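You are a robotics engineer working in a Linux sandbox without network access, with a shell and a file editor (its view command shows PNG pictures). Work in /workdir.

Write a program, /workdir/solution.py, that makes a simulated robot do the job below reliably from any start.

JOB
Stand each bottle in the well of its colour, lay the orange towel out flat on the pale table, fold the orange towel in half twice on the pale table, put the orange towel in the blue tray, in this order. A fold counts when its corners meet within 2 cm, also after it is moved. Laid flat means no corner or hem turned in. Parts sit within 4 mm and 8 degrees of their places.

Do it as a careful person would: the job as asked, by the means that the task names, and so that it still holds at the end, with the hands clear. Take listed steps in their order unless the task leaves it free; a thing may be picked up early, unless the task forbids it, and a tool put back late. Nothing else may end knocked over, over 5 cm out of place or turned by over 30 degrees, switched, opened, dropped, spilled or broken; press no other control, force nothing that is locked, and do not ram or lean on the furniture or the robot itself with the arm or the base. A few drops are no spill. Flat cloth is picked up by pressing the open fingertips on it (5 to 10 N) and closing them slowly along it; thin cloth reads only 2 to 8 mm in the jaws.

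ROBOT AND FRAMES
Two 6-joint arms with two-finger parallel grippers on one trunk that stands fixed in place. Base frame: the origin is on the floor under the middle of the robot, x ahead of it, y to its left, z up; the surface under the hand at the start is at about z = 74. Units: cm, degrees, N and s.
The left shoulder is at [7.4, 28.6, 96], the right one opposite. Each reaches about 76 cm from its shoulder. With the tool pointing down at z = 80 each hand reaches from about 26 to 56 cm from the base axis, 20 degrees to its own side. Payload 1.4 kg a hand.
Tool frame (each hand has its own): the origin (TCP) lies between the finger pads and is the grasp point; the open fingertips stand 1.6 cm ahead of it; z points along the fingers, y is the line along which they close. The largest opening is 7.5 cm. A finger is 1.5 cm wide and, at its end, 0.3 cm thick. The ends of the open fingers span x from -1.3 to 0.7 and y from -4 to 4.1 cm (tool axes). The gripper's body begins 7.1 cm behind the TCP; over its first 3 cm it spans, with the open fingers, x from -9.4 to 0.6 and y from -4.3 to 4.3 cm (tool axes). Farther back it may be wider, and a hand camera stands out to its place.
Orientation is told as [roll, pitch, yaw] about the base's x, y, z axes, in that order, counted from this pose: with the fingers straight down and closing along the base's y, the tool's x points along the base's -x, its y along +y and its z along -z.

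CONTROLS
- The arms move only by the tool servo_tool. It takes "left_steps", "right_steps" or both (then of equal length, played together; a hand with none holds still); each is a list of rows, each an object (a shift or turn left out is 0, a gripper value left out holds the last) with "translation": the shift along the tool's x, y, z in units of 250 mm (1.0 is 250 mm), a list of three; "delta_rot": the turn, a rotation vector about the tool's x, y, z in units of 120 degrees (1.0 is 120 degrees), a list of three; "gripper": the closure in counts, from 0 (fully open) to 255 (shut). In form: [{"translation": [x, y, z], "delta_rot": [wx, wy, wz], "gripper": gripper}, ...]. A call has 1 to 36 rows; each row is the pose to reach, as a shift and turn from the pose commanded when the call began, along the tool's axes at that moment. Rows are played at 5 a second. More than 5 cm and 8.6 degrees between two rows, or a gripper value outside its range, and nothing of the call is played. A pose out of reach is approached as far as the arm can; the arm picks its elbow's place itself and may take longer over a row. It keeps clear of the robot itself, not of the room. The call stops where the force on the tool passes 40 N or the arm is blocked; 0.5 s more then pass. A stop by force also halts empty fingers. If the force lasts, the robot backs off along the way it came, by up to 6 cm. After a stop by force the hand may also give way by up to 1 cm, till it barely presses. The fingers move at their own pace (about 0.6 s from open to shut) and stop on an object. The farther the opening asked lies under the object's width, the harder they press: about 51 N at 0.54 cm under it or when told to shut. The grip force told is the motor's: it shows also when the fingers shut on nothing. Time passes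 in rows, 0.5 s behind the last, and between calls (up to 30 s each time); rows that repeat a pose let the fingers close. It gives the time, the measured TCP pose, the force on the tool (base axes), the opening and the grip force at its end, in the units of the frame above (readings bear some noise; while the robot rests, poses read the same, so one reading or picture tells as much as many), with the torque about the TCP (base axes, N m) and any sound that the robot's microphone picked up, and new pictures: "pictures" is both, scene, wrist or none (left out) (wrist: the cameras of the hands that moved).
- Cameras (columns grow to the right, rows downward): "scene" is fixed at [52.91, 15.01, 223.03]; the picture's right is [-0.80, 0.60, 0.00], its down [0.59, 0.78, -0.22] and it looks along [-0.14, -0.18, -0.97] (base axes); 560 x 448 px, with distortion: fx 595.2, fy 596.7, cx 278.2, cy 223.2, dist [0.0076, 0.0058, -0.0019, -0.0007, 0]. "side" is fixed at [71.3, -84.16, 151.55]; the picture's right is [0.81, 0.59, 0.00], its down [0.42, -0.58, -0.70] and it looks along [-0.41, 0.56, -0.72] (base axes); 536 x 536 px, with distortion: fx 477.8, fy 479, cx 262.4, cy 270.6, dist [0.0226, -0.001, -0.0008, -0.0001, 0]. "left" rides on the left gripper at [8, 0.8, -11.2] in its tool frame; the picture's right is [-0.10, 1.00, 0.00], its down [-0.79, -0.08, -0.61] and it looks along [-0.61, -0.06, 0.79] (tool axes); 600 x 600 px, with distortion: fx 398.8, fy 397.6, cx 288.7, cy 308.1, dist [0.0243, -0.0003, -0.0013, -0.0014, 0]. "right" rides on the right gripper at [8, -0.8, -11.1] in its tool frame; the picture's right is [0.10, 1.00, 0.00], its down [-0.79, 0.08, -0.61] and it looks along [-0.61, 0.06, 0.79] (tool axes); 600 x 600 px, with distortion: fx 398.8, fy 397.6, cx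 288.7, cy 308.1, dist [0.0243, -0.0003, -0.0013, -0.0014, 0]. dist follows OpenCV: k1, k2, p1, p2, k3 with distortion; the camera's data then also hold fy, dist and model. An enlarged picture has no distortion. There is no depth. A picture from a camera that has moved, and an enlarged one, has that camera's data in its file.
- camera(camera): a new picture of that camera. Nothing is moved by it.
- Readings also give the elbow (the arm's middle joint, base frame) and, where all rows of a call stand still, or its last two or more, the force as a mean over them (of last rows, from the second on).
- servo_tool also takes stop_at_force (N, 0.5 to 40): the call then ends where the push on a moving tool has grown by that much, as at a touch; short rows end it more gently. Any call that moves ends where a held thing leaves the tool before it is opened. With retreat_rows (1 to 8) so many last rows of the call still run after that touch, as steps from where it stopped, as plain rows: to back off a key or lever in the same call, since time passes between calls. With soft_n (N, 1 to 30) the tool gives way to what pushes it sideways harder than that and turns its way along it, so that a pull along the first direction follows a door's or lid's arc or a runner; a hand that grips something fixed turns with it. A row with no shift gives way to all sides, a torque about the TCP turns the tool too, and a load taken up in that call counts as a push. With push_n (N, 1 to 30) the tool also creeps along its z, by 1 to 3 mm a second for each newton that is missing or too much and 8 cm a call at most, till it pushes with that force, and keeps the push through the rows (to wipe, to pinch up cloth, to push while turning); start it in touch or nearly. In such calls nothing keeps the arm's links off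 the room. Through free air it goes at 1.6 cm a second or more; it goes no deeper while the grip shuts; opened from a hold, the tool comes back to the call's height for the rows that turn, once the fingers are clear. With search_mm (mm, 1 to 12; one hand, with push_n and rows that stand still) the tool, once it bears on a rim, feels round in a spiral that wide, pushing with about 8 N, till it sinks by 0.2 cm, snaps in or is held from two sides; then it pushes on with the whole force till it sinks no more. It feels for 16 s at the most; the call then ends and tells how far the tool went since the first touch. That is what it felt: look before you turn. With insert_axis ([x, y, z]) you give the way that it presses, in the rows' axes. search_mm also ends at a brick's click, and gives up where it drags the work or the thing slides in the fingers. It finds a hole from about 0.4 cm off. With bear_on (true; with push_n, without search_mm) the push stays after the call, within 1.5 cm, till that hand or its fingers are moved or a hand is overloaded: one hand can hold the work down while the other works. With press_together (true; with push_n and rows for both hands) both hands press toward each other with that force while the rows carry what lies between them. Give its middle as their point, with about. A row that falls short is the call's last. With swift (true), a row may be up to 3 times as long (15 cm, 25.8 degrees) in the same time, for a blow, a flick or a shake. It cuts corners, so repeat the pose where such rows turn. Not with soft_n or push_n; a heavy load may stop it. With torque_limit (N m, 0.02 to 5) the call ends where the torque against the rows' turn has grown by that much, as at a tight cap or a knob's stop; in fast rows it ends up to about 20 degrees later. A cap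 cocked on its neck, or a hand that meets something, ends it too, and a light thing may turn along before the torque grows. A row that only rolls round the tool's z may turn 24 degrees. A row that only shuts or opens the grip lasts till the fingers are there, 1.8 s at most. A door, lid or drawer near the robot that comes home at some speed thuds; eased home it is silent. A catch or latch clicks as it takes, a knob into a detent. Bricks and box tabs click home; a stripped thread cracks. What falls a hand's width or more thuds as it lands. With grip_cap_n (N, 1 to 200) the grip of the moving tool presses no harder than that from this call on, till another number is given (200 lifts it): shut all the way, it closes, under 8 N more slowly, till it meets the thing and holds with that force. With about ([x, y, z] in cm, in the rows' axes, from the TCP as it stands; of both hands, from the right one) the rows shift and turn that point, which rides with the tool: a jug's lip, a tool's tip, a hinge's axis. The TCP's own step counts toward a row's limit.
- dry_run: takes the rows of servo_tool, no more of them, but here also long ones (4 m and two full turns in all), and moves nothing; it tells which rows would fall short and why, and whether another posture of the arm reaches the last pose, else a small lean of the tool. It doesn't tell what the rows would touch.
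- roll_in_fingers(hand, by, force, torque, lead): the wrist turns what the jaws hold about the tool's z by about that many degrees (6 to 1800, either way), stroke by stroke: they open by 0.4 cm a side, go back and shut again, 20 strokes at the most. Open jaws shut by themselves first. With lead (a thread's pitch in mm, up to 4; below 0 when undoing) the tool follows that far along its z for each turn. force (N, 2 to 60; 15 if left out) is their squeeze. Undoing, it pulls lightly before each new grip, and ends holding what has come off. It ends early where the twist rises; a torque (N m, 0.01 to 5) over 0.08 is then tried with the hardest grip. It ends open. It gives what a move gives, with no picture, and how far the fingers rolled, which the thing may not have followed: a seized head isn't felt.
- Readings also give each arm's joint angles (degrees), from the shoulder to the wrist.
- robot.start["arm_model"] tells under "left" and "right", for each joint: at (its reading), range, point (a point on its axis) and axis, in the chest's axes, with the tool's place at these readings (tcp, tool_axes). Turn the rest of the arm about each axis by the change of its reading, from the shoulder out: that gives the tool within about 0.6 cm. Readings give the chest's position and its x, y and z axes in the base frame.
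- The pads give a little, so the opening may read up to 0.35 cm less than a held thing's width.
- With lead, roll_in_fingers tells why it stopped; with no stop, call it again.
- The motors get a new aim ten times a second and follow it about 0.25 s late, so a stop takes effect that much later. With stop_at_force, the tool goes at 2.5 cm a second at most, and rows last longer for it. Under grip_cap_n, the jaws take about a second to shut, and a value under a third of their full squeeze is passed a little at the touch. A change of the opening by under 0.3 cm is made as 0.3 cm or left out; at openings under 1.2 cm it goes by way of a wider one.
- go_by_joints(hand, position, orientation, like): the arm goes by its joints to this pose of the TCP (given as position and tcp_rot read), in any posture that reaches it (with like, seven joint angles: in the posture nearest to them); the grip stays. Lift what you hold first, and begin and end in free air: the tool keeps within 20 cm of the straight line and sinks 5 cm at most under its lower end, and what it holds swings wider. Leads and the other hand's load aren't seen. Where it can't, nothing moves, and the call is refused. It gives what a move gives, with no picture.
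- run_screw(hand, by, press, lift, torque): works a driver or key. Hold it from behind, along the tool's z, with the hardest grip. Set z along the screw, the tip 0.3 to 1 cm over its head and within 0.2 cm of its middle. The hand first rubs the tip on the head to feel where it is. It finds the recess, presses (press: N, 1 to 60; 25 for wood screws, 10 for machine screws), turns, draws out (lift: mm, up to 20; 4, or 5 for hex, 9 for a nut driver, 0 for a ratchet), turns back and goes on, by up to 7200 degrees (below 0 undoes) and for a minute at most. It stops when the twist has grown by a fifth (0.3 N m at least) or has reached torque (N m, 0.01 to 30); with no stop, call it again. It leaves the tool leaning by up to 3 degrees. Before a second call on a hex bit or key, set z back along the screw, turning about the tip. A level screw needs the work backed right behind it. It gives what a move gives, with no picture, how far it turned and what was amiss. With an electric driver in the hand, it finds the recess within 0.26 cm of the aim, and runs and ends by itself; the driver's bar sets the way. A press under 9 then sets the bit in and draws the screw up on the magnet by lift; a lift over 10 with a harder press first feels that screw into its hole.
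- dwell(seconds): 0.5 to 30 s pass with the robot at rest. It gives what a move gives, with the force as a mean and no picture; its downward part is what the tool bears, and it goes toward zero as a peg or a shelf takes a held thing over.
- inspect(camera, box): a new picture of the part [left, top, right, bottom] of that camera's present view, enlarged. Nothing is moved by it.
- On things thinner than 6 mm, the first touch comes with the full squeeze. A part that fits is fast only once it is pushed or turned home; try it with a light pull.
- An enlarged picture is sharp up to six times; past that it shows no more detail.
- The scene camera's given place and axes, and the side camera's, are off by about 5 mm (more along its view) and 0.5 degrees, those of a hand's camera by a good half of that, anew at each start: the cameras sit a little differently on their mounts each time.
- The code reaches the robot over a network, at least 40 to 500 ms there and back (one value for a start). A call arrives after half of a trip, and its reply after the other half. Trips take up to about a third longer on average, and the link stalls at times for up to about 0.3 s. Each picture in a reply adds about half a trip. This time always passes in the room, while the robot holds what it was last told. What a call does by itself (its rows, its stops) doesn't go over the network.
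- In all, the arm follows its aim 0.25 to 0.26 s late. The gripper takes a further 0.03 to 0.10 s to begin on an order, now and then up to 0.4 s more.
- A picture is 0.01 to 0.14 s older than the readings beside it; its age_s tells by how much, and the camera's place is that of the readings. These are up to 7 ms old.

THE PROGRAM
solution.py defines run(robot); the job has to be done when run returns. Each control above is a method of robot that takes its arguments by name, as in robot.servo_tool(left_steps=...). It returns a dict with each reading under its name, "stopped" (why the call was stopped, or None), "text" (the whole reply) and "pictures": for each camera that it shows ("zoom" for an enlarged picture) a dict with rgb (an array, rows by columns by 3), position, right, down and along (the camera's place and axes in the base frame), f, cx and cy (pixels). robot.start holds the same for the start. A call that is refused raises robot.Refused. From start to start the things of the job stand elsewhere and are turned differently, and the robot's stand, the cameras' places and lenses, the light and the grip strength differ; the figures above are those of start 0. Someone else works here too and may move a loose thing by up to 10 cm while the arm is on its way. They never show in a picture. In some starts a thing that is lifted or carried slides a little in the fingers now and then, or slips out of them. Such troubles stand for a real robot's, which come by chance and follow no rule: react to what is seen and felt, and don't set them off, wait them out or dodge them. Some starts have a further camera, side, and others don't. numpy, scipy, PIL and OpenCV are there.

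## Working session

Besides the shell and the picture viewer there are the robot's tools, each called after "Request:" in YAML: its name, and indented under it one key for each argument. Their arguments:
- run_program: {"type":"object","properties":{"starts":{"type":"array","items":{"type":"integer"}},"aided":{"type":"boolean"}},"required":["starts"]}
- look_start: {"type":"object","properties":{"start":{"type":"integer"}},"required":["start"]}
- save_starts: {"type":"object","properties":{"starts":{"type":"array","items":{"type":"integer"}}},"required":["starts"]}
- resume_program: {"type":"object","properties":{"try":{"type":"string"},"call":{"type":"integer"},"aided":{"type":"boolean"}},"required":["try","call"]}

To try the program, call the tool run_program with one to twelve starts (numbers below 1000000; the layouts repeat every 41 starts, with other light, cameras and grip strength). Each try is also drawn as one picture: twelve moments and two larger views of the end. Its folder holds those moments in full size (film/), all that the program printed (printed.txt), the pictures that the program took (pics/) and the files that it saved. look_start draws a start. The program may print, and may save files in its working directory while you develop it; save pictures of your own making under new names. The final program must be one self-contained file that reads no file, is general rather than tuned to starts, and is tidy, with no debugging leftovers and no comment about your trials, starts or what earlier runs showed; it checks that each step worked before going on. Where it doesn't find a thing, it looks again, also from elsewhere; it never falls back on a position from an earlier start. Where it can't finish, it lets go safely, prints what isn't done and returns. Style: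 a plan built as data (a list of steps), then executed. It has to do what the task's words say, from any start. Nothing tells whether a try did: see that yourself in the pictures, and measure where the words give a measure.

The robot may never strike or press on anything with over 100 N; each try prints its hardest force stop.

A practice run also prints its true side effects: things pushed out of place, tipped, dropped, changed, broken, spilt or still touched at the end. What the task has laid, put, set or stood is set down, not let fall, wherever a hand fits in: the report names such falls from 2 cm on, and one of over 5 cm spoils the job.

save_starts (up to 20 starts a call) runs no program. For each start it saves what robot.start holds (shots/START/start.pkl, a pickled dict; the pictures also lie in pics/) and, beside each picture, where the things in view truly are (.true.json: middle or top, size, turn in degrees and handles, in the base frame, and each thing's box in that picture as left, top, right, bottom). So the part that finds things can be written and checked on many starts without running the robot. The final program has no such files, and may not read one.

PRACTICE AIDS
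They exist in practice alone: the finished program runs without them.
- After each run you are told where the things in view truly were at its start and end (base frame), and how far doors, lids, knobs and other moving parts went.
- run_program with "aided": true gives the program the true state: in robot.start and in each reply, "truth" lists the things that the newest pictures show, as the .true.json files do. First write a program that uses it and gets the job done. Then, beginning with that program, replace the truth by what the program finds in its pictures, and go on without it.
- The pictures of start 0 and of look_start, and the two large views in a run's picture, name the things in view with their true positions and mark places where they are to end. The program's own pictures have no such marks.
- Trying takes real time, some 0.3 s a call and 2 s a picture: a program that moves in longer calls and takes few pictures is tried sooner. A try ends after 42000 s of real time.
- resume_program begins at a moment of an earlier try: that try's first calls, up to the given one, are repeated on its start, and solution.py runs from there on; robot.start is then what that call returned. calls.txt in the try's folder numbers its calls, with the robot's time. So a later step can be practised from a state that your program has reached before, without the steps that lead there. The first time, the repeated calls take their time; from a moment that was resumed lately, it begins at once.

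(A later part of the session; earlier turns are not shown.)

```bash
cd /workdir && sed -n '/^def open_edge/,/^def lies_flat/p' src_bak055/p8_towel.py
```

```text
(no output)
```

```bash
cd /workdir && grep -n '^def ' src_bak055/p8_towel.py; sed -n '/^def take_edge/,/^def lies_flat/p' src_bak055/p8_towel.py
```

```text
12:def survey_tray(rig, room):
21:def survey_towel(rig, room, height=LAYER):
32:def plan_lane(obstacles):
44:def push_tray(rig, room, by):
67:def spare_room(room, by=0.0):
73:def make_room(rig, room):
89:def confirm_towel(rig, room, hand, point):
104:def take_edge(rig, room, corners, grip, goal, splay):
130:def corner_pairs(outline):
145:def is_short_edge(left, right):
153:def tip_pinches(outline, corner, depth):
161:def plan_tip(rig, room, lane, hand, corners):
174:def take_tip(rig, room, hand, pinch, pose):
182:def take_tips(rig, room, lane):
213:def shake_out(rig, room, lane, yaws):
237:def hand_span(rig):
241:def taut_span(width, holds, grip):
245:def glance(rig, near, height):
251:def draw_out(rig, room, lane, line, yaws, holds):
278:def flatten_towel(rig, room):
293:def lies_flat(room):
315:def plan_slide(rig, obstacles, now, goal, spot):
332:def turn_towel(rig, room):
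353:def fold_towel(rig, room, fold):
386:def has_size(room, across, ahead, ragged=2.4):
393:def is_turned(room):
397:def is_halved(room):
401:def is_quartered(room):
405:def is_stowed(room):
410:def tray_walls(tray):
417:def take_spine(rig, room, spine):
439:def put_in_tray(rig, room):
def take_edge(rig, room, corners, grip, goal, splay):
    """Pinch up the corners of the towel's near edge, to lay them down at the frame goal.

    Gives the hands' yaws to the edge, and where each holds the cloth, counted from its corner.
    """
    line, height = edge_between(*corners), grip.layers * LAYER
    corners, pinches, then = dict(zip(HANDS, corners)), {}, {}
    for hand, side in HANDS.items():
        anchor = corners[hand] + line.R @ [grip.depth, -2.7 * side, height]
        pinches[hand] = Pinch(anchor, bearing(line.R[:, 0]) - side * grip.splay, 5.8, grip.tilt)
        end = Pose(placed(goal, local(line, anchor) + 3 * UP),
                   goal.R @ turn("z", side * (splay + grip.splay)))
        then[hand] = joined(end, inverted(Pose(anchor, line.R)))
    cost, poses = plan_pinches(rig, pinches, room.obstacles(), 6, then)
    dbg("take edge", cost, {h: (yaw_of(p.R).round(), p.R[:, 2]) for h, p in poses.items()})  #dbg
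    if np.isinf(cost):
        raise Trouble("the towel's corners are out of reach")
    hover(rig, poses, room.obstacles(), 5.8)
    for hand in HANDS:
        confirm_towel(rig, room, hand, corners[hand] + (height + 0.8) * UP)
    pinned = pinch_cloth(rig, pinches, poses)
    dbg_hold(rig)  #dbg
    return ({hand: yaw_to_cloth(pinches[hand], poses[hand]) for hand in HANDS},
            {hand: (pinned[hand] - corners[hand]) @ line.R for hand in HANDS})


def corner_pairs(outline):
    """Pairs of a left and a right corner, the likeliest ends of a near, short edge first."""
    pairs = []
    for left, right in itertools.permutations(find_corners(outline), 2):
        line, apart = edge_between(left.point, right.point), norm(left.point - right.point)
        facing = abs(bearing(line.R[:, 0]))
        if facing < 100 and 9 < apart < 36:
            cloth = local(line, outline.points)[:, 0]
            doubt = (np.sqrt(min(left.flaw, 16)) + np.sqrt(min(right.flaw, 16))
                     + max(facing - 30, 0) / 10 + line.p[0] / 4 + min(-cloth.min(), cloth.max()) / 3
                     + abs(apart - TOWEL_WIDTH) / (4 if apart < TOWEL_WIDTH else 2))
            pairs.append((doubt, left, right))
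    return [pair[1:] for pair in sorted(pairs, key=lambda pair: pair[0])]


def is_short_edge(left, right):
    """Whether two corners lie open at the ends of a short edge that faces the robot."""
    facing = bearing(left.point - right.point) - 90
    return (abs(norm(left.point - right.point) - TOWEL_WIDTH + 0.8) < 1.8 and abs(facing) < 45
            and all(corner.flaw < 6 and abs(wrapped(bearing(corner.inward) - facing + 45 * side)) < 20
                    for corner, side in ((left, 1), (right, -1))))


def tip_pinches(outline, corner, depth):
    """Pinches at a tip of the towel, and beside it in case it lies against something."""
    for steps in (0, 10, -10, 20, -20):
        loop = np.roll(outline.points, -norm(outline.points - corner.point).argmin() - steps, 0)
        inward = unit(np.cross(UP, loop[10] - loop[-10]))
        yield Pinch(loop[0] + depth * inward + 1.4 * UP, bearing(inward), 6.2, 8.0)


def plan_tip(rig, room, lane, hand, corners):
    """The first of these corners that a hand can take, with the pinch and the pose for it."""
    later = Pose(placed(lane, [15, 12 * HANDS[hand], 10]), lane.R @ turn("z", -18 * HANDS[hand]))
    for corner in corners:
        for pinch in tip_pinches(room.towel, corner, 4.3 + 0.5 * (room.misses % 3)):
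            then = {hand: joined(later, inverted(frame(pinch.anchor, pinch.inward)))}
            cost, poses = plan_pinches(rig, {hand: pinch}, room.obstacles(), 12, then)
            dbg("tip", hand, pinch.anchor, round(pinch.inward), corner.flaw, cost)  #dbg
            if np.isfinite(cost):
                return corner, pinch, poses[hand]
    raise Trouble(f"no tip of the towel is in reach of the {hand} hand")


def take_tip(rig, room, hand, pinch, pose):
    hover(rig, {hand: pose}, room.obstacles(), pinch.opening)
    room.misses += 1
    pinch_cloth(rig, {hand: pinch}, {hand: pose})
    room.misses = 0
    return {hand: yaw_to_cloth(pinch, pose)}


def take_tips(rig, room, lane):
    """Pinch up one tip of a crumpled towel, draw its neighbour out of the folds, and add that one.

    Gives the yaws to the cloth of those hands that got hold of it.
    """
    obstacles, pairs = room.obstacles(), corner_pairs(room.towel)
    corners = [pair[0] for pair in pairs] + find_corners(room.towel)
    first, pinch, pose = plan_tip(rig, room, lane, "left", corners)
    yaws = take_tip(rig, room, "left", pinch, pose)
    aslant = turn_by(50 * heading(pinch.inward - 90)) @ attitude(pinch.inward + yaws["left"])
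    neighbours = [right.point for left, right in pairs if left is first]
    for second, draw in itertools.product(neighbours[:1], (21, 25)):
        way = heading(bearing(first.point - second) - 33)
        spot = np.clip(second + draw * way + 17 * UP, [27, -30, 0], [58, lane.p[1] + 16, 99])
        carry(rig, [({"left": Pose(spot, aslant)}, 30)], obstacles, speed=12)
        track = second + np.arange(draw - 8)[:, None] * way
        clear_view(rig, track.mean(0) + circle(12), obstacles, ["right"])
        room.towel = find_towel(rig.look_around(track.mean(0), 22), partial(behind_arms, rig))
        dbg_side(rig)  #dbg
        rated = [(norm(track - corner.point).min(), corner) for corner in find_corners(room.towel)]
        rated.sort(key=lambda pair: pair[0] / 3 + np.sqrt(min(pair[1].flaw, 25)))
        try:
            plan = plan_tip(rig, room, lane, "right", [corner for off, corner in rated if off < 10])
            return {**yaws, **take_tip(rig, room, "right", *plan[1:])}
        except Trouble:
            dbg("second tip:", sys.exc_info()[1])  #dbg
            rig.set_jaws(["right"], 5.0)
            raise_hands(rig, obstacles, ["right"])
    return yaws


def shake_out(rig, room, lane, yaws):
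    """Let the held towel hang free, and lay it away from the robot so that its free end lies open."""
    over, obstacles, span = partial(station, yaws, lane), room.obstacles(), 0
    if len(yaws) == 2:
        slack = min(hand_span(rig), 21)
        carry(rig, [over(12, 24, slack, -SPLAY, 60), over(12, 42, slack, 0, 60)], obstacles)
        carry(rig, [over(12, 42, 34, 0, 60)], obstacles, stop_at_force=7)
        span = hand_span(rig) - 0.7
        dbg("span", span)  #dbg
    if span > TOWEL_WIDTH + 2:
        carry(rig, [over(12, 48, 22, 0, 60)], obstacles)
        rig.set_jaws(["right"], 5.0)
        del yaws["right"]
    if len(yaws) == 1:
        make_way(rig, "right", obstacles)
    span, top = (span, 45.5) if len(yaws) == 2 else (12, 51)
    carry(rig, [over(1.5, top, span, 0, 60)], obstacles, speed=12, rest=4)
    dbg_side(rig)  #dbg
    # The free end has to touch down slowly and at a flat angle, or its hem gets tucked under.
    for speed, path in ((6, [(3, top - 1), (18, top - 8)]), (15, [(26, 28), (33, 17), (37, 5)])):
        carry(rig, [over(*place, span, 0, 60) for place in path], obstacles, speed=speed)
    let_go(rig, dict.fromkeys(yaws, -lane.R[:, 0]), obstacles)


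def hand_span(rig):
    return norm(rig.arms["left"].tip - rig.arms["right"].tip)


def taut_span(width, holds, grip):
    return width + holds["left"][1] - holds["right"][1] + 0.3 + 0.03 * grip.splay


def glance(rig, near, height):
    """The outline of what lies beyond the frame near, while the hands hold the towel."""
    view = rig.look(placed(near, rectangle(46, TOWEL_WIDTH + 10) + [29, 0, 0]))
    return find_towel(view, partial(behind_arms, rig), height)


def draw_out(rig, room, lane, line, yaws, holds):
    """Lift the held short edge, set the free end down far away, and draw the towel back."""
    over, obstacles = partial(station, yaws), room.obstacles()
    span = taut_span(TOWEL_WIDTH, holds, SINGLE)
    reach = next(ahead for ahead in np.arange(52, 0, -0.5) if all(
        norm((placed(lane, [ahead, side * span / 2, 0]) - shoulder(hand))[:2]) < HIGH_REACH
        for hand, side in HANDS.items()))
    carry(rig, [over(line, 4, 9, span, -SPLAY, 30), over(line, 8, 28, span, -20, 45),
                over(lane, 26, 47, span, 0, 60), over(lane, reach, 45.5, span, 0, 60)],
          obstacles, speed=16, rest=4)
    dbg_side(rig)  #dbg
    carry(rig, [over(lane, reach - back, height, span, 0, 60)
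                for back, height in ((0, 43.3), (3, 41.3), (7, 38.5))], obstacles, speed=6)
    dbg_side(rig)  #dbg
    carry(rig, [over(lane, reach - 19, 27, span, -10, 45), over(lane, reach - 30, 16, span, -20, 30)],
          obstacles, speed=12)
    far = find_far_edge(glance(rig, lane, LAYER), lane, TOWEL_WIDTH)
    ahead, aside, _ = local(lane, far.p)
    end = shifted(lane, lane.R @ [np.clip(ahead - 42.8, 0.5, 7), np.clip(aside, -1.5, 1.5), 0])
    dbg("far edge", ahead, aside, bearing(far.R[:, 0]) - bearing(lane.R[:, 0]), reach)  #dbg
    carry(rig, [over(end, 6, 7, span, -SPLAY, 20), over(end, 0, 1.6, span, -SPLAY, 15)],
          obstacles + [PLATE_BERTH._replace(rounding=3.8)], speed=10)
    dbg_hold(rig)  #dbg
    let_go(rig, {hand: -lane.R @ heading(-side * SPLAY) for hand, side in HANDS.items()},
           obstacles, (0.7, 1.8))


def flatten_towel(rig, room):
    """Hanging free opens one end of the towel, so it is laid out one way and then the other."""
    lane = plan_lane(room.obstacles())[1]
    edge = next(([left.point, right.point] for left, right in corner_pairs(room.towel)
                 if is_short_edge(left, right)), None)
    shaken, room.shaken = room.shaken, False
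    if edge and shaken:
        yaws, holds = take_edge(rig, room, edge, SINGLE, lane, -SPLAY)
        draw_out(rig, room, lane, edge_between(*edge), yaws, holds)
    else:
        shake_out(rig, room, lane, take_tips(rig, room, lane))
        room.shaken = True
    survey_towel(rig, room)


def lies_flat(room):
```

```bash
cd /workdir && cat src/p5_bottles.py; sed -n '/^class Room/,$p' src/p4_see.py
```

```text
# ---------------------------------------------------------------- bottles

BOTTLE_SQUEEZE = 40
PAD = np.array([0.0, 0.0, 0.8])
YAWS = np.arange(0, 360, 15)

# The hand, the tool's pose in the bottle's frame, the jaws' opening and where the bottle goes.
Transfer = namedtuple("Transfer", "hand grip opening place")
Held = namedtuple("Held", "hand colour grip")


def joined(a, b):
    """Pose b, given in the frame of pose a, in the base frame."""
    return Pose(a.p + (a.R @ b.p[..., None])[..., 0], a.R @ b.R)


def inverted(pose):
    return Pose(-pose.p @ pose.R, pose.R.T)


def grip_at(height, R):
    return Pose(height * UP - R @ PAD, R)


def aloft(pose):
    return Pose(at_height(pose.p, TRAVEL_Z + 2.5), pose.R)


def search_table(rig, room):
    """Find the wall and the towel; gives points that take in the bottles and their holder."""
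    clear_view(rig, Grid((17, -15), (55, 55), 4).points(), room.obstacles())
    view, points = rig.look(TABLE.corners()), TABLE.points()
    room.wall = room.wall or find_wall(view)

    def where(mask):
        return points[morph(mask_from_above(view, mask, TABLE), cv2.MORPH_OPEN, 2)][::7]

    room.cloth = where(coloured(view, "orange") & broad_patches(view, "orange"))
    white = (norm(tint(view)) < 0.12) & (view.rgb[..., 1] * view.balance[1] > 100)
    things = where(np.any([coloured(view, colour) for colour in COLOURS] + [white], axis=0)
                   & ~broad_patches(view, "pale blue"))
    things = things[np.all((things[:, :2] > [16, -35]) & (things[:, :2] < 72), axis=1)
                    & (local(room.wall, things)[:, 1] < -0.8) & ~behind_arms(rig, things)]
    if not len(things):
        raise Trouble("the bottles are not in sight")
    return (things[:, None] + circle(5, count=8)).reshape(-1, 3)


def survey_bench(rig, room):
    """Find the holder, the board and the bottles in a scene view."""
    raise_hands(rig, room.obstacles())
    if len(room.bottles) < len(COLOURS):
        extent = search_table(rig, room)
    else:
        extent = np.vstack([bottle.p + circle(11, count=8) for bottle in room.bottles.values()]
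                           + [placed(room.holder.pose, rectangle(34, 16))])
    clear_view(rig, extent[extent[:, 0] > 16], room.obstacles())
    view = rig.look(extent)
    room.bottles = {}
    room.holder = find_holder(view)
    room.board = find_board(view, room.holder)
    for colour in COLOURS:
        if not room.held or colour != room.held.colour:
            with contextlib.suppress(Trouble):
                room.bottles[colour] = find_bottle(view, room, colour)


def reach_cost(rig, hand, poses, obstacles, opening):
    """The cost of coming down to these poses from above."""
    rise = aloft(poses).p - poses.p
    return sum(weight * awkwardness(rig, hand, shifted(poses, share * rise), obstacles, opening)
               for share, weight in ((0, 1), (0.35, 0.2), (1, 0.5)))


def plan_transfer(rig, room, colour, leans, spins, height, places, place_costs=0.0):
    """The cost of the easiest way to take a bottle to one of these places, and that way."""
    obstacles, openings, plans = room.obstacles(but=[colour]), (5.0, 3.8), []
    for hand, lean in itertools.product(HANDS, leans):
        grips = grip_at(height, attitude(spins, lean))
        picks = joined(room.bottles[colour], grips)
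        taking = np.array([reach_cost(rig, hand, picks, obstacles, opening) + 5 - opening
                           for opening in openings])
        if np.isinf(taking.min()):
            continue
        ends = joined(places, chosen(grips, 0))
        total = (taking[..., None] + reach_cost(rig, hand, ends, obstacles, 3.9) + place_costs
                 + (norm(inverse(hand, picks)[:, None] - inverse(hand, ends)) / 200) ** 2)
        wide, k, m = np.unravel_index(total.argmin(), total.shape)
        place = joined(chosen(ends, m), inverted(chosen(grips, k)))
        plans.append((total.min() + ((lean - np.median(leans)) / 25) ** 2 + 2 * (hand == "right"),
                      Transfer(hand, chosen(grips, k), openings[wide], place)))
    return min(plans, key=lambda plan: plan[0], default=(np.inf, None))


def dark(view):
    return morph((view.rgb * view.balance).max(-1) < 75, cv2.MORPH_OPEN, 2)


def see_bottle(view, room, colour):
    """The misfit and the pose of a resting bottle in a hand camera's view."""
    guess = room.bottles[colour]
    region = np.vstack([circle(BOTTLE_RADIUS + 3, z) for z in (-2, BOTTLE_HEIGHT + 2)])
    mask = bottle_mask(view, colour, room.holder, placed(guess, region))
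    others = [morph(coloured(view, other), cv2.MORPH_OPEN, 7) for other in COLOURS if other != colour]
    misfit, seen = refit_bottle(view, mask, guess, np.any([dark(view) & ~mask] + others, axis=0))
    dbg("before grip", colour, misfit, seen.p - guess.p); dbg_bottle(view, mask, seen, room)  #dbg
    return misfit, seen


def holds_bottle(rig, room):
    return bool(room.held) and 2.3 < rig.arms[room.held.hand].opening < 3.2


def fetch_bottle(rig, room, colour, transfer):
    """Pick a bottle up and bring it high over its place."""
    hand, bottle = transfer.hand, room.bottles[colour]
    make_way(rig, opposite(hand), room.obstacles())
    pick = joined(bottle, transfer.grip)
    approach(rig, {hand: aloft(pick)}, room.obstacles(), opening=transfer.opening)
    if not rig.arms[hand].camera.shows(local(aloft(pick), placed(bottle, BOTTLE)), 25).all():
        rig.go(hand, shifted(pick, (5.5 if stands(bottle) else 3.5) * UP))
    misfit, seen = see_bottle(rig.hand_view(hand), room, colour)
    pick = joined(seen, transfer.grip)
    gap = clearance(hand, pick, room.obstacles(but=[colour]), transfer.opening)
    if misfit > 0.6 or norm(seen.p - bottle.p) > 3 or min(gap + 0.5, rig.arms[hand].slack(pick)) < 0:
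        raise Trouble(f"the {colour} bottle is not where it was")
    descend(rig, hand, pick, 0.3)
    rig.set_jaws([hand], 0.0, rest=2, grip_cap_n=BOTTLE_SQUEEZE)
    if rig.arms[hand].opening > 2.9:
        rig.call("dwell", seconds=0.7)
    room.held = Held(hand, colour, joined(inverted(seen), rig.arms[hand].pose))
    if not holds_bottle(rig, room):
        raise Trouble(f"the {hand} hand missed the {colour} bottle")
    del room.bottles[colour]
    rig.go(hand, shifted(pick, 1.5 * UP), aloft(pick))
    approach(rig, {hand: aloft(joined(transfer.place, transfer.grip))}, room.obstacles())


def held_pose(rig, room):
    if not holds_bottle(rig, room):
        raise Trouble(f"the {room.held.colour} bottle has left the {room.held.hand} hand")
    return joined(rig.arms[room.held.hand].pose, inverted(room.held.grip))


def lower_bottle(rig, room, place, up):
    """Lower the held bottle to the level of a place or to a touch; gives how far it stays above."""
    hand, arm = room.held.hand, rig.arms[room.held.hand]
    above = (held_pose(rig, room).p - place.p) @ up
    for level in np.linspace(above, -0.1, 2 + int(max(above, 0) / 1.6))[1:]:
        stopped = rig.move({hand: [shifted(arm.aim, (level - above) * up)]}, speed=3, loaded=True)
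        above = (held_pose(rig, room).p - place.p) @ up
        dbg("lowered", level, local(place, held_pose(rig, room).p))  #dbg
        if above > level + (0.25 if arm.force[2] > 7 else 0.45):
            if not stopped:
                rig.move({hand: [shifted(arm.aim, (above - level - 0.1) * up)]}, loaded=True)
            break
    return above


def release_bottle(rig, room, place):
    hand, room.bottles[room.held.colour] = room.held.hand, place
    rig.set_jaws([hand], 3.9, grip_cap_n=200, loaded=True)
    room.held = None
    rig.move({hand: [shifted(rig.arms[hand].aim, z * UP) for z in (1.5, 4.5)]})
    raise_hands(rig, room.obstacles(), [hand])


def set_bottle_down(rig, room, place):
    descend(rig, room.held.hand, shifted(joined(place, room.held.grip), 1.2 * UP), 0.5)
    lower_bottle(rig, room, place, UP)
    release_bottle(rig, room, place)


def sight_well(rig, room):
    """Fit the holder in the hand's camera, from where the hand and its load do not hide the well."""
    hand, colour, _ = room.held
    view, start = rig.hand_view(hand), rig.arms[hand].aim
    shifts = combinations(*[(0, -3, 3, -6, 6, -9, 9)] * 2, (0, 5)).T
    ring = placed(room.over_well(colour, 0), circle(RING_RADIUS))
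    load = np.vstack([placed(held_pose(rig, room), BOTTLE), rig.arms[hand].tip])
    rows = view.pixel(ring - shifts[:, None])[..., 1]
    seen = (view.shows(ring - shifts[:, None], 10) & (rows < view.pixel(load)[:, 1].min())).mean(1)
    if seen[0] < 0.6:
        poses = Pose(start.p + shifts, np.tile(start.R, (len(shifts), 1, 1)))
        cost = awkwardness(rig, hand, poses, room.obstacles(), 3.0) + norm(shifts) - 40 * seen
        rig.go(hand, chosen(poses, cost.argmin()))
        view = rig.hand_view(hand)
        rig.go(hand, start)
    room.holder = fit_holder(view, room.holder)


def insert_bottle(rig, room, colour):
    """Take a standing bottle to its well, and see that it stands there."""
    over_well = partial(room.over_well, colour)
    cost, transfer = plan_transfer(rig, room, colour, range(-50, 51, 10), YAWS, 4.4,
                                   stacked([over_well(-WELL_DEPTH, yaw) for yaw in YAWS]))
    if np.isinf(cost):
        raise Trouble(f"no grip takes the {colour} bottle to its well")
    hand, arm = transfer.hand, rig.arms[transfer.hand]
    facing = bearing(transfer.place.R[:, 0] @ room.holder.pose.R)
    dbg("INSERT", colour, cost, hand, transfer.grip.R[:, 2], transfer.opening)  #dbg
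    fetch_bottle(rig, room, colour, transfer)
    sight_well(rig, room)
    descend(rig, hand, joined(over_well(1.2, facing), room.held.grip), 0.5)
    with contextlib.suppress(Trouble):
        room.holder = fit_holder(rig.hand_view(hand), room.holder)
    rig.settle(hand, joined(over_well(0.6, facing), room.held.grip), 0.1)
    dbg("aligned", local(over_well(0), held_pose(rig, room).p))  #dbg
    seat, up = over_well(-WELL_DEPTH), room.holder.pose.R[:, 2]
    if lower_bottle(rig, room, seat, up) > 0.8:
        rig.move({hand: [arm.aim]}, rest=2, push_n=6, search_mm=6,
                 insert_axis=(-up @ arm.aim.R).tolist())
        dbg("SEARCHED", local(over_well(0), held_pose(rig, room).p))  #dbg
    if local(seat, held_pose(rig, room).p)[2] > 1.6:
        raise Trouble(f"the {colour} bottle does not go into its well")
    release_bottle(rig, room, seat)
    if not shows_seated(rig.hand_view(hand), room, colour):
        survey_bench(rig, room)


def free_places(room, colour, near, upright):
    """Poses in which a bottle can be put down with room around it, and a cost for each."""
    radius = BOTTLE_RADIUS if upright else BOTTLE_HEIGHT / 2
    spots = Grid((23, -6), (52, 56), 3).points().reshape(-1, 3)
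    grounds = room.ground(spots[:, None] + circle(radius + 1.2, count=12))
    spots = at_height(spots, grounds[:, 0])
    gap = np.min([box_distance(box, spots + 2 * UP) for box in room.obstacles(but=[colour, "board"])]
                 + [room.off_towel(spots)], axis=0)
    cost = 4 * np.clip(1 - (gap - radius) / 7, 0, 1) ** 2 + (norm(spots - near) / 40) ** 2
    fit = (np.ptp(grounds, axis=1) == 0) & (gap > radius + 1.5)
    spot, yaw = combinations(np.flatnonzero(fit), YAWS[::2]).astype(int)
    if upright:
        return Pose(spots[spot], turn_by(yaw[:, None] * UP)), cost[spot]
    return lying_pose(spots[spot], yaw), cost[spot]


def park_bottle(rig, room):
    """Put the held bottle down on a free place."""
    (hand, colour, grip), now = room.held, held_pose(rig, room)
    places, costs = free_places(room, colour, now.p, stands(now))
    costs += reach_cost(rig, hand, joined(places, grip), room.obstacles(), 3.9)
    if np.isinf(costs.min()):
        raise Trouble(f"there is no place to put the {colour} bottle down")
    place = chosen(places, costs.argmin())
    approach(rig, {hand: aloft(joined(place, grip))}, room.obstacles())
    set_bottle_down(rig, room, place)


def part_bottles(rig, room, colour):
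    """Open the fingers in the groove between a lying bottle and its neighbour."""
    middles = {name: placed(bottle, 3 * UP) for name, bottle in room.bottles.items()
               if not stands(bottle)}
    pair = sorted(middles, key=lambda name: norm(middles[name] - middles[colour]))[:2]
    groove = np.mean([middles[name] for name in pair], axis=0) + 1.05 * UP
    flip, lean = combinations((0, 180), range(-40, 41, 10))
    poses = tip_pose(groove, attitude(bearing(room.bottles[colour].R[:, 2]) + flip, lean))
    costs = {hand: awkwardness(rig, hand, poses, room.obstacles(but=pair), 3.0) + (lean / 25) ** 2
             for hand in HANDS}
    hand = min(HANDS, key=lambda name: costs[name].min())
    if not 2 < norm(middles[pair[0]] - middles[pair[-1]]) < 4.8 or np.isinf(costs[hand].min()):
        raise Trouble(f"the {colour} bottle lies where no hand can take it")
    pose = chosen(poses, costs[hand].argmin())
    make_way(rig, opposite(hand), room.obstacles())
    approach(rig, {hand: aloft(pose)}, room.obstacles(), opening=0.0)
    descend(rig, hand, shifted(pose, 1.2 * UP), 0.2)
    pose = shifted(rig.arms[hand].aim, -1.2 * UP)
    rig.go(hand, pose, opening=[0, 0, 1.3, 1.7, 2.1, 2.5, 2.9], loaded=True)
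    rig.hand_view(hand)  #dbg
    rig.go(hand, aloft(pose))
    survey_bench(rig, room)


def plan_righting(rig, room, colour):
    """How to stand a lying bottle on a free place, or else lay it where that can be done."""
    def best(leans, height, places, costs):
        few = np.argsort(costs)[:900]
        return min((plan_transfer(rig, room, colour, sign * leans, [spin], height,
                                  chosen(places, few), costs[few])
                    for sign, spin in ((1, 0), (-1, 180))), key=lambda plan: plan[0])

    near = room.bottles[colour].p
    cost, transfer = best(np.arange(36, 61, 6), 4.4, *free_places(room, colour, near, True))
    if cost < 12:
        return cost, transfer
    places, costs = free_places(room, colour, near, False)
    later = np.min([reach_cost(rig, hand, joined(places, grip_at(4.4, R)),
                               room.obstacles(but=[colour]), 5.0) + (hand == "right")
                    for hand in HANDS for R in (attitude(0, 54), attitude(180, -48))], axis=0)
    return best(np.arange(60, 121, 15), 3.0, places, costs + 2 * later)


def seat_bottle(rig, room, colour):
    """Stand a bottle in its well, by way of other places if it lies."""
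    for _ in range(4):
        if colour not in room.bottles:
            raise Trouble(f"the {colour} bottle is not in sight")
        if stands(room.bottles[colour]):
            insert_bottle(rig, room, colour)
            return
        cost, transfer = plan_righting(rig, room, colour)
        if np.isinf(cost):
            dbg("PART", colour)  #dbg
            part_bottles(rig, room, colour)
        else:
            dbg("STAND", colour, cost, transfer.hand, transfer.grip.R[:, 2], transfer.opening, transfer.place.p, stands(transfer.place))  #dbg
            fetch_bottle(rig, room, colour, transfer)
            set_bottle_down(rig, room, transfer.place)


def bottle_order(room):
    """A well by the wall first, then standing bottles, then those with the fewest neighbours."""
    def rank(colour):
        bottle = room.bottles.get(colour)
        if not bottle:
            return 9
        if local(room.wall, room.over_well(colour, 0).p)[1] > -7.5:
            return -1
        return 0 if stands(bottle) else sum(norm(other.p - bottle.p) < 4.5
                                            for other in room.bottles.values())

    return sorted(COLOURS, key=rank)


class Room:
    """Where the rigid things were last seen."""

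    def __init__(self):
        self.wall = self.board = self.tray = self.holder = self.held = self.towel = None
        self.tray_shift, self.misses, self.shaken, self.packet_facing = 0.0, 0, False, 0.0
        self.bottles = {}
        self.cloth = np.zeros((0, 3))

    def off_towel(self, points):
        return np.min(norm(points[:, None] - self.cloth), axis=1, initial=99)

    def ground(self, point):
        on_board = np.all(abs(local(self.board, point))[..., :2] < BOARD_SIZE[:2] / 2 + 0.7, -1)
        return np.where(on_board, BOARD_Z, TABLE_Z)

    def over_well(self, colour, height, facing=0):
        pose, wells = self.holder
        return Pose(placed(pose, wells[colour] + height * UP), pose.R @ turn("z", facing))

    def seated(self, colour):
        bottle = self.bottles.get(colour)
        return bool(bottle and norm(bottle.p - self.over_well(colour, -WELL_DEPTH).p) < 0.7)

    def obstacles(self, but=()):
        boxes = {colour: Box(Pose(placed(bottle, 4 * UP), bottle.R), 2.8 * UP, BOTTLE_RADIUS)
                 for colour, bottle in self.bottles.items()}
        if self.wall:
            boxes["wall"] = slab(shifted(self.wall, [0, 5, -10]), np.array([200, 10, 200]))
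        if self.holder:
            boxes["holder"] = slab(shifted(self.holder.pose, -HOLDER_SIZE[2] * UP), HOLDER_SIZE)
        if self.board:
            boxes["board"] = slab(self.board, BOARD_SIZE)
        if self.tray:
            boxes["tray"] = slab(self.tray, TRAY_SIZE, 0.5)
        return [box for name, box in boxes.items() if name not in but]
```

```bash
cd /workdir && cat dev/x5.py; ls runs | tail -12; grep -H -E '\] (hem|crease)' runs/056_*/log.txt | cut -c1-250
```

```text
# x5.py RUNPREFIX 'log regex' d0 d1 cols size [names]: pictures from d0 to d1 calls after each matching log line
import sys,os,re,glob;sys.path.insert(0,'/workdir/dev');os.chdir('/tmp')
from s import *
a=sys.argv;I=[]
for pre in a[1].split(','):
  for d in sorted(glob.glob('/workdir/runs/'+pre+('' if 'start' in pre else '*'))):
    r=os.path.basename(d)
    for m in re.finditer(r'\[(\d+) \d+s\] +'+a[2],open(d+'/log.txt').read()):
        n=int(m[1]);I+=[(r[9:]+':%d%s'%(k,t[0]),im) for k,im,t in items(r,n+int(a[3]),n+int(a[4]),a[7:])]
montage([i[1] for i in I],int(a[5]),'/workdir/viz/a.jpg',[i[0] for i in I],int(a[6]));print(len(I))
055_start8
055_start9
056_start0
056_start1
056_start10
056_start11
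056_start3
056_start4
056_start5
056_start6
056_start8
056_start9
runs/056_start10/log.txt:[189 358s] hem [ 31.71 -13.34  74.  ] -0.0 [ 8.71 -1.34  0.  ] {'left': array([ 2.97, -2.76,  0.34]), 'right': array([2.65, 2.77, 0.18])}
runs/056_start10/log.txt:[192 363s] crease 103 [-2.4  -2.22]
runs/056_start11/log.txt:[117 210s] hem [ 33.49 -16.75  74.  ] 0.39 [10.49 -2.25  0.  ] {'left': array([ 3.24, -2.36,  0.06]), 'right': array([2.69, 3.01, 0.41])}
runs/056_start11/log.txt:[120 214s] crease 105 [-2.54 -2.29]
runs/056_start4/log.txt:[161 304s] hem [ 29.76 -13.74  74.  ] -0.54 [ 6.76 -1.24  0.  ] {'left': array([ 2.86, -2.76,  0.53]), 'right': array([3.01, 2.6 , 0.24])}
runs/056_start4/log.txt:[164 309s] crease 104 [-1.23 -2.46]
runs/056_start4/log.txt:[199 369s] hem [ 33.68 -12.02  74.  ] -2.94 [10.68  0.48  0.  ] {'left': array([ 3.3 , -3.58,  0.8 ]), 'right': array([3.4 , 3.39, 0.45])}
runs/056_start4/log.txt:[202 372s] crease 50 [-2.21 -2.13]
runs/056_start6/log.txt:[229 434s] hem [31.19 -6.13 74.  ] -2.32 [ 7.41 -0.11  0.  ] {'left': array([ 3.16, -2.26,  0.51]), 'right': array([2.84, 2.99, 0.42])}
runs/056_start6/log.txt:[232 438s] crease 102 [-0.32 -0.41]
runs/056_start6/log.txt:[266 490s] crease 72 [-0.72  0.07]
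runs/056_start8/log.txt:[197 328s] hem [ 32.19 -20.3   74.  ] 2.94 [ 9.19 -1.8   0.  ] {'left': array([ 2.93, -3.3 ,  0.49]), 'right': array([2.48, 3.14, 0.42])}
runs/056_start8/log.txt:[200 332s] crease 102 [-2.36 -2.08]
```

```bash
cd /workdir && python3 dev/x5.py 056 'hem ' 0 10 4 400 side
```

```text
12
```

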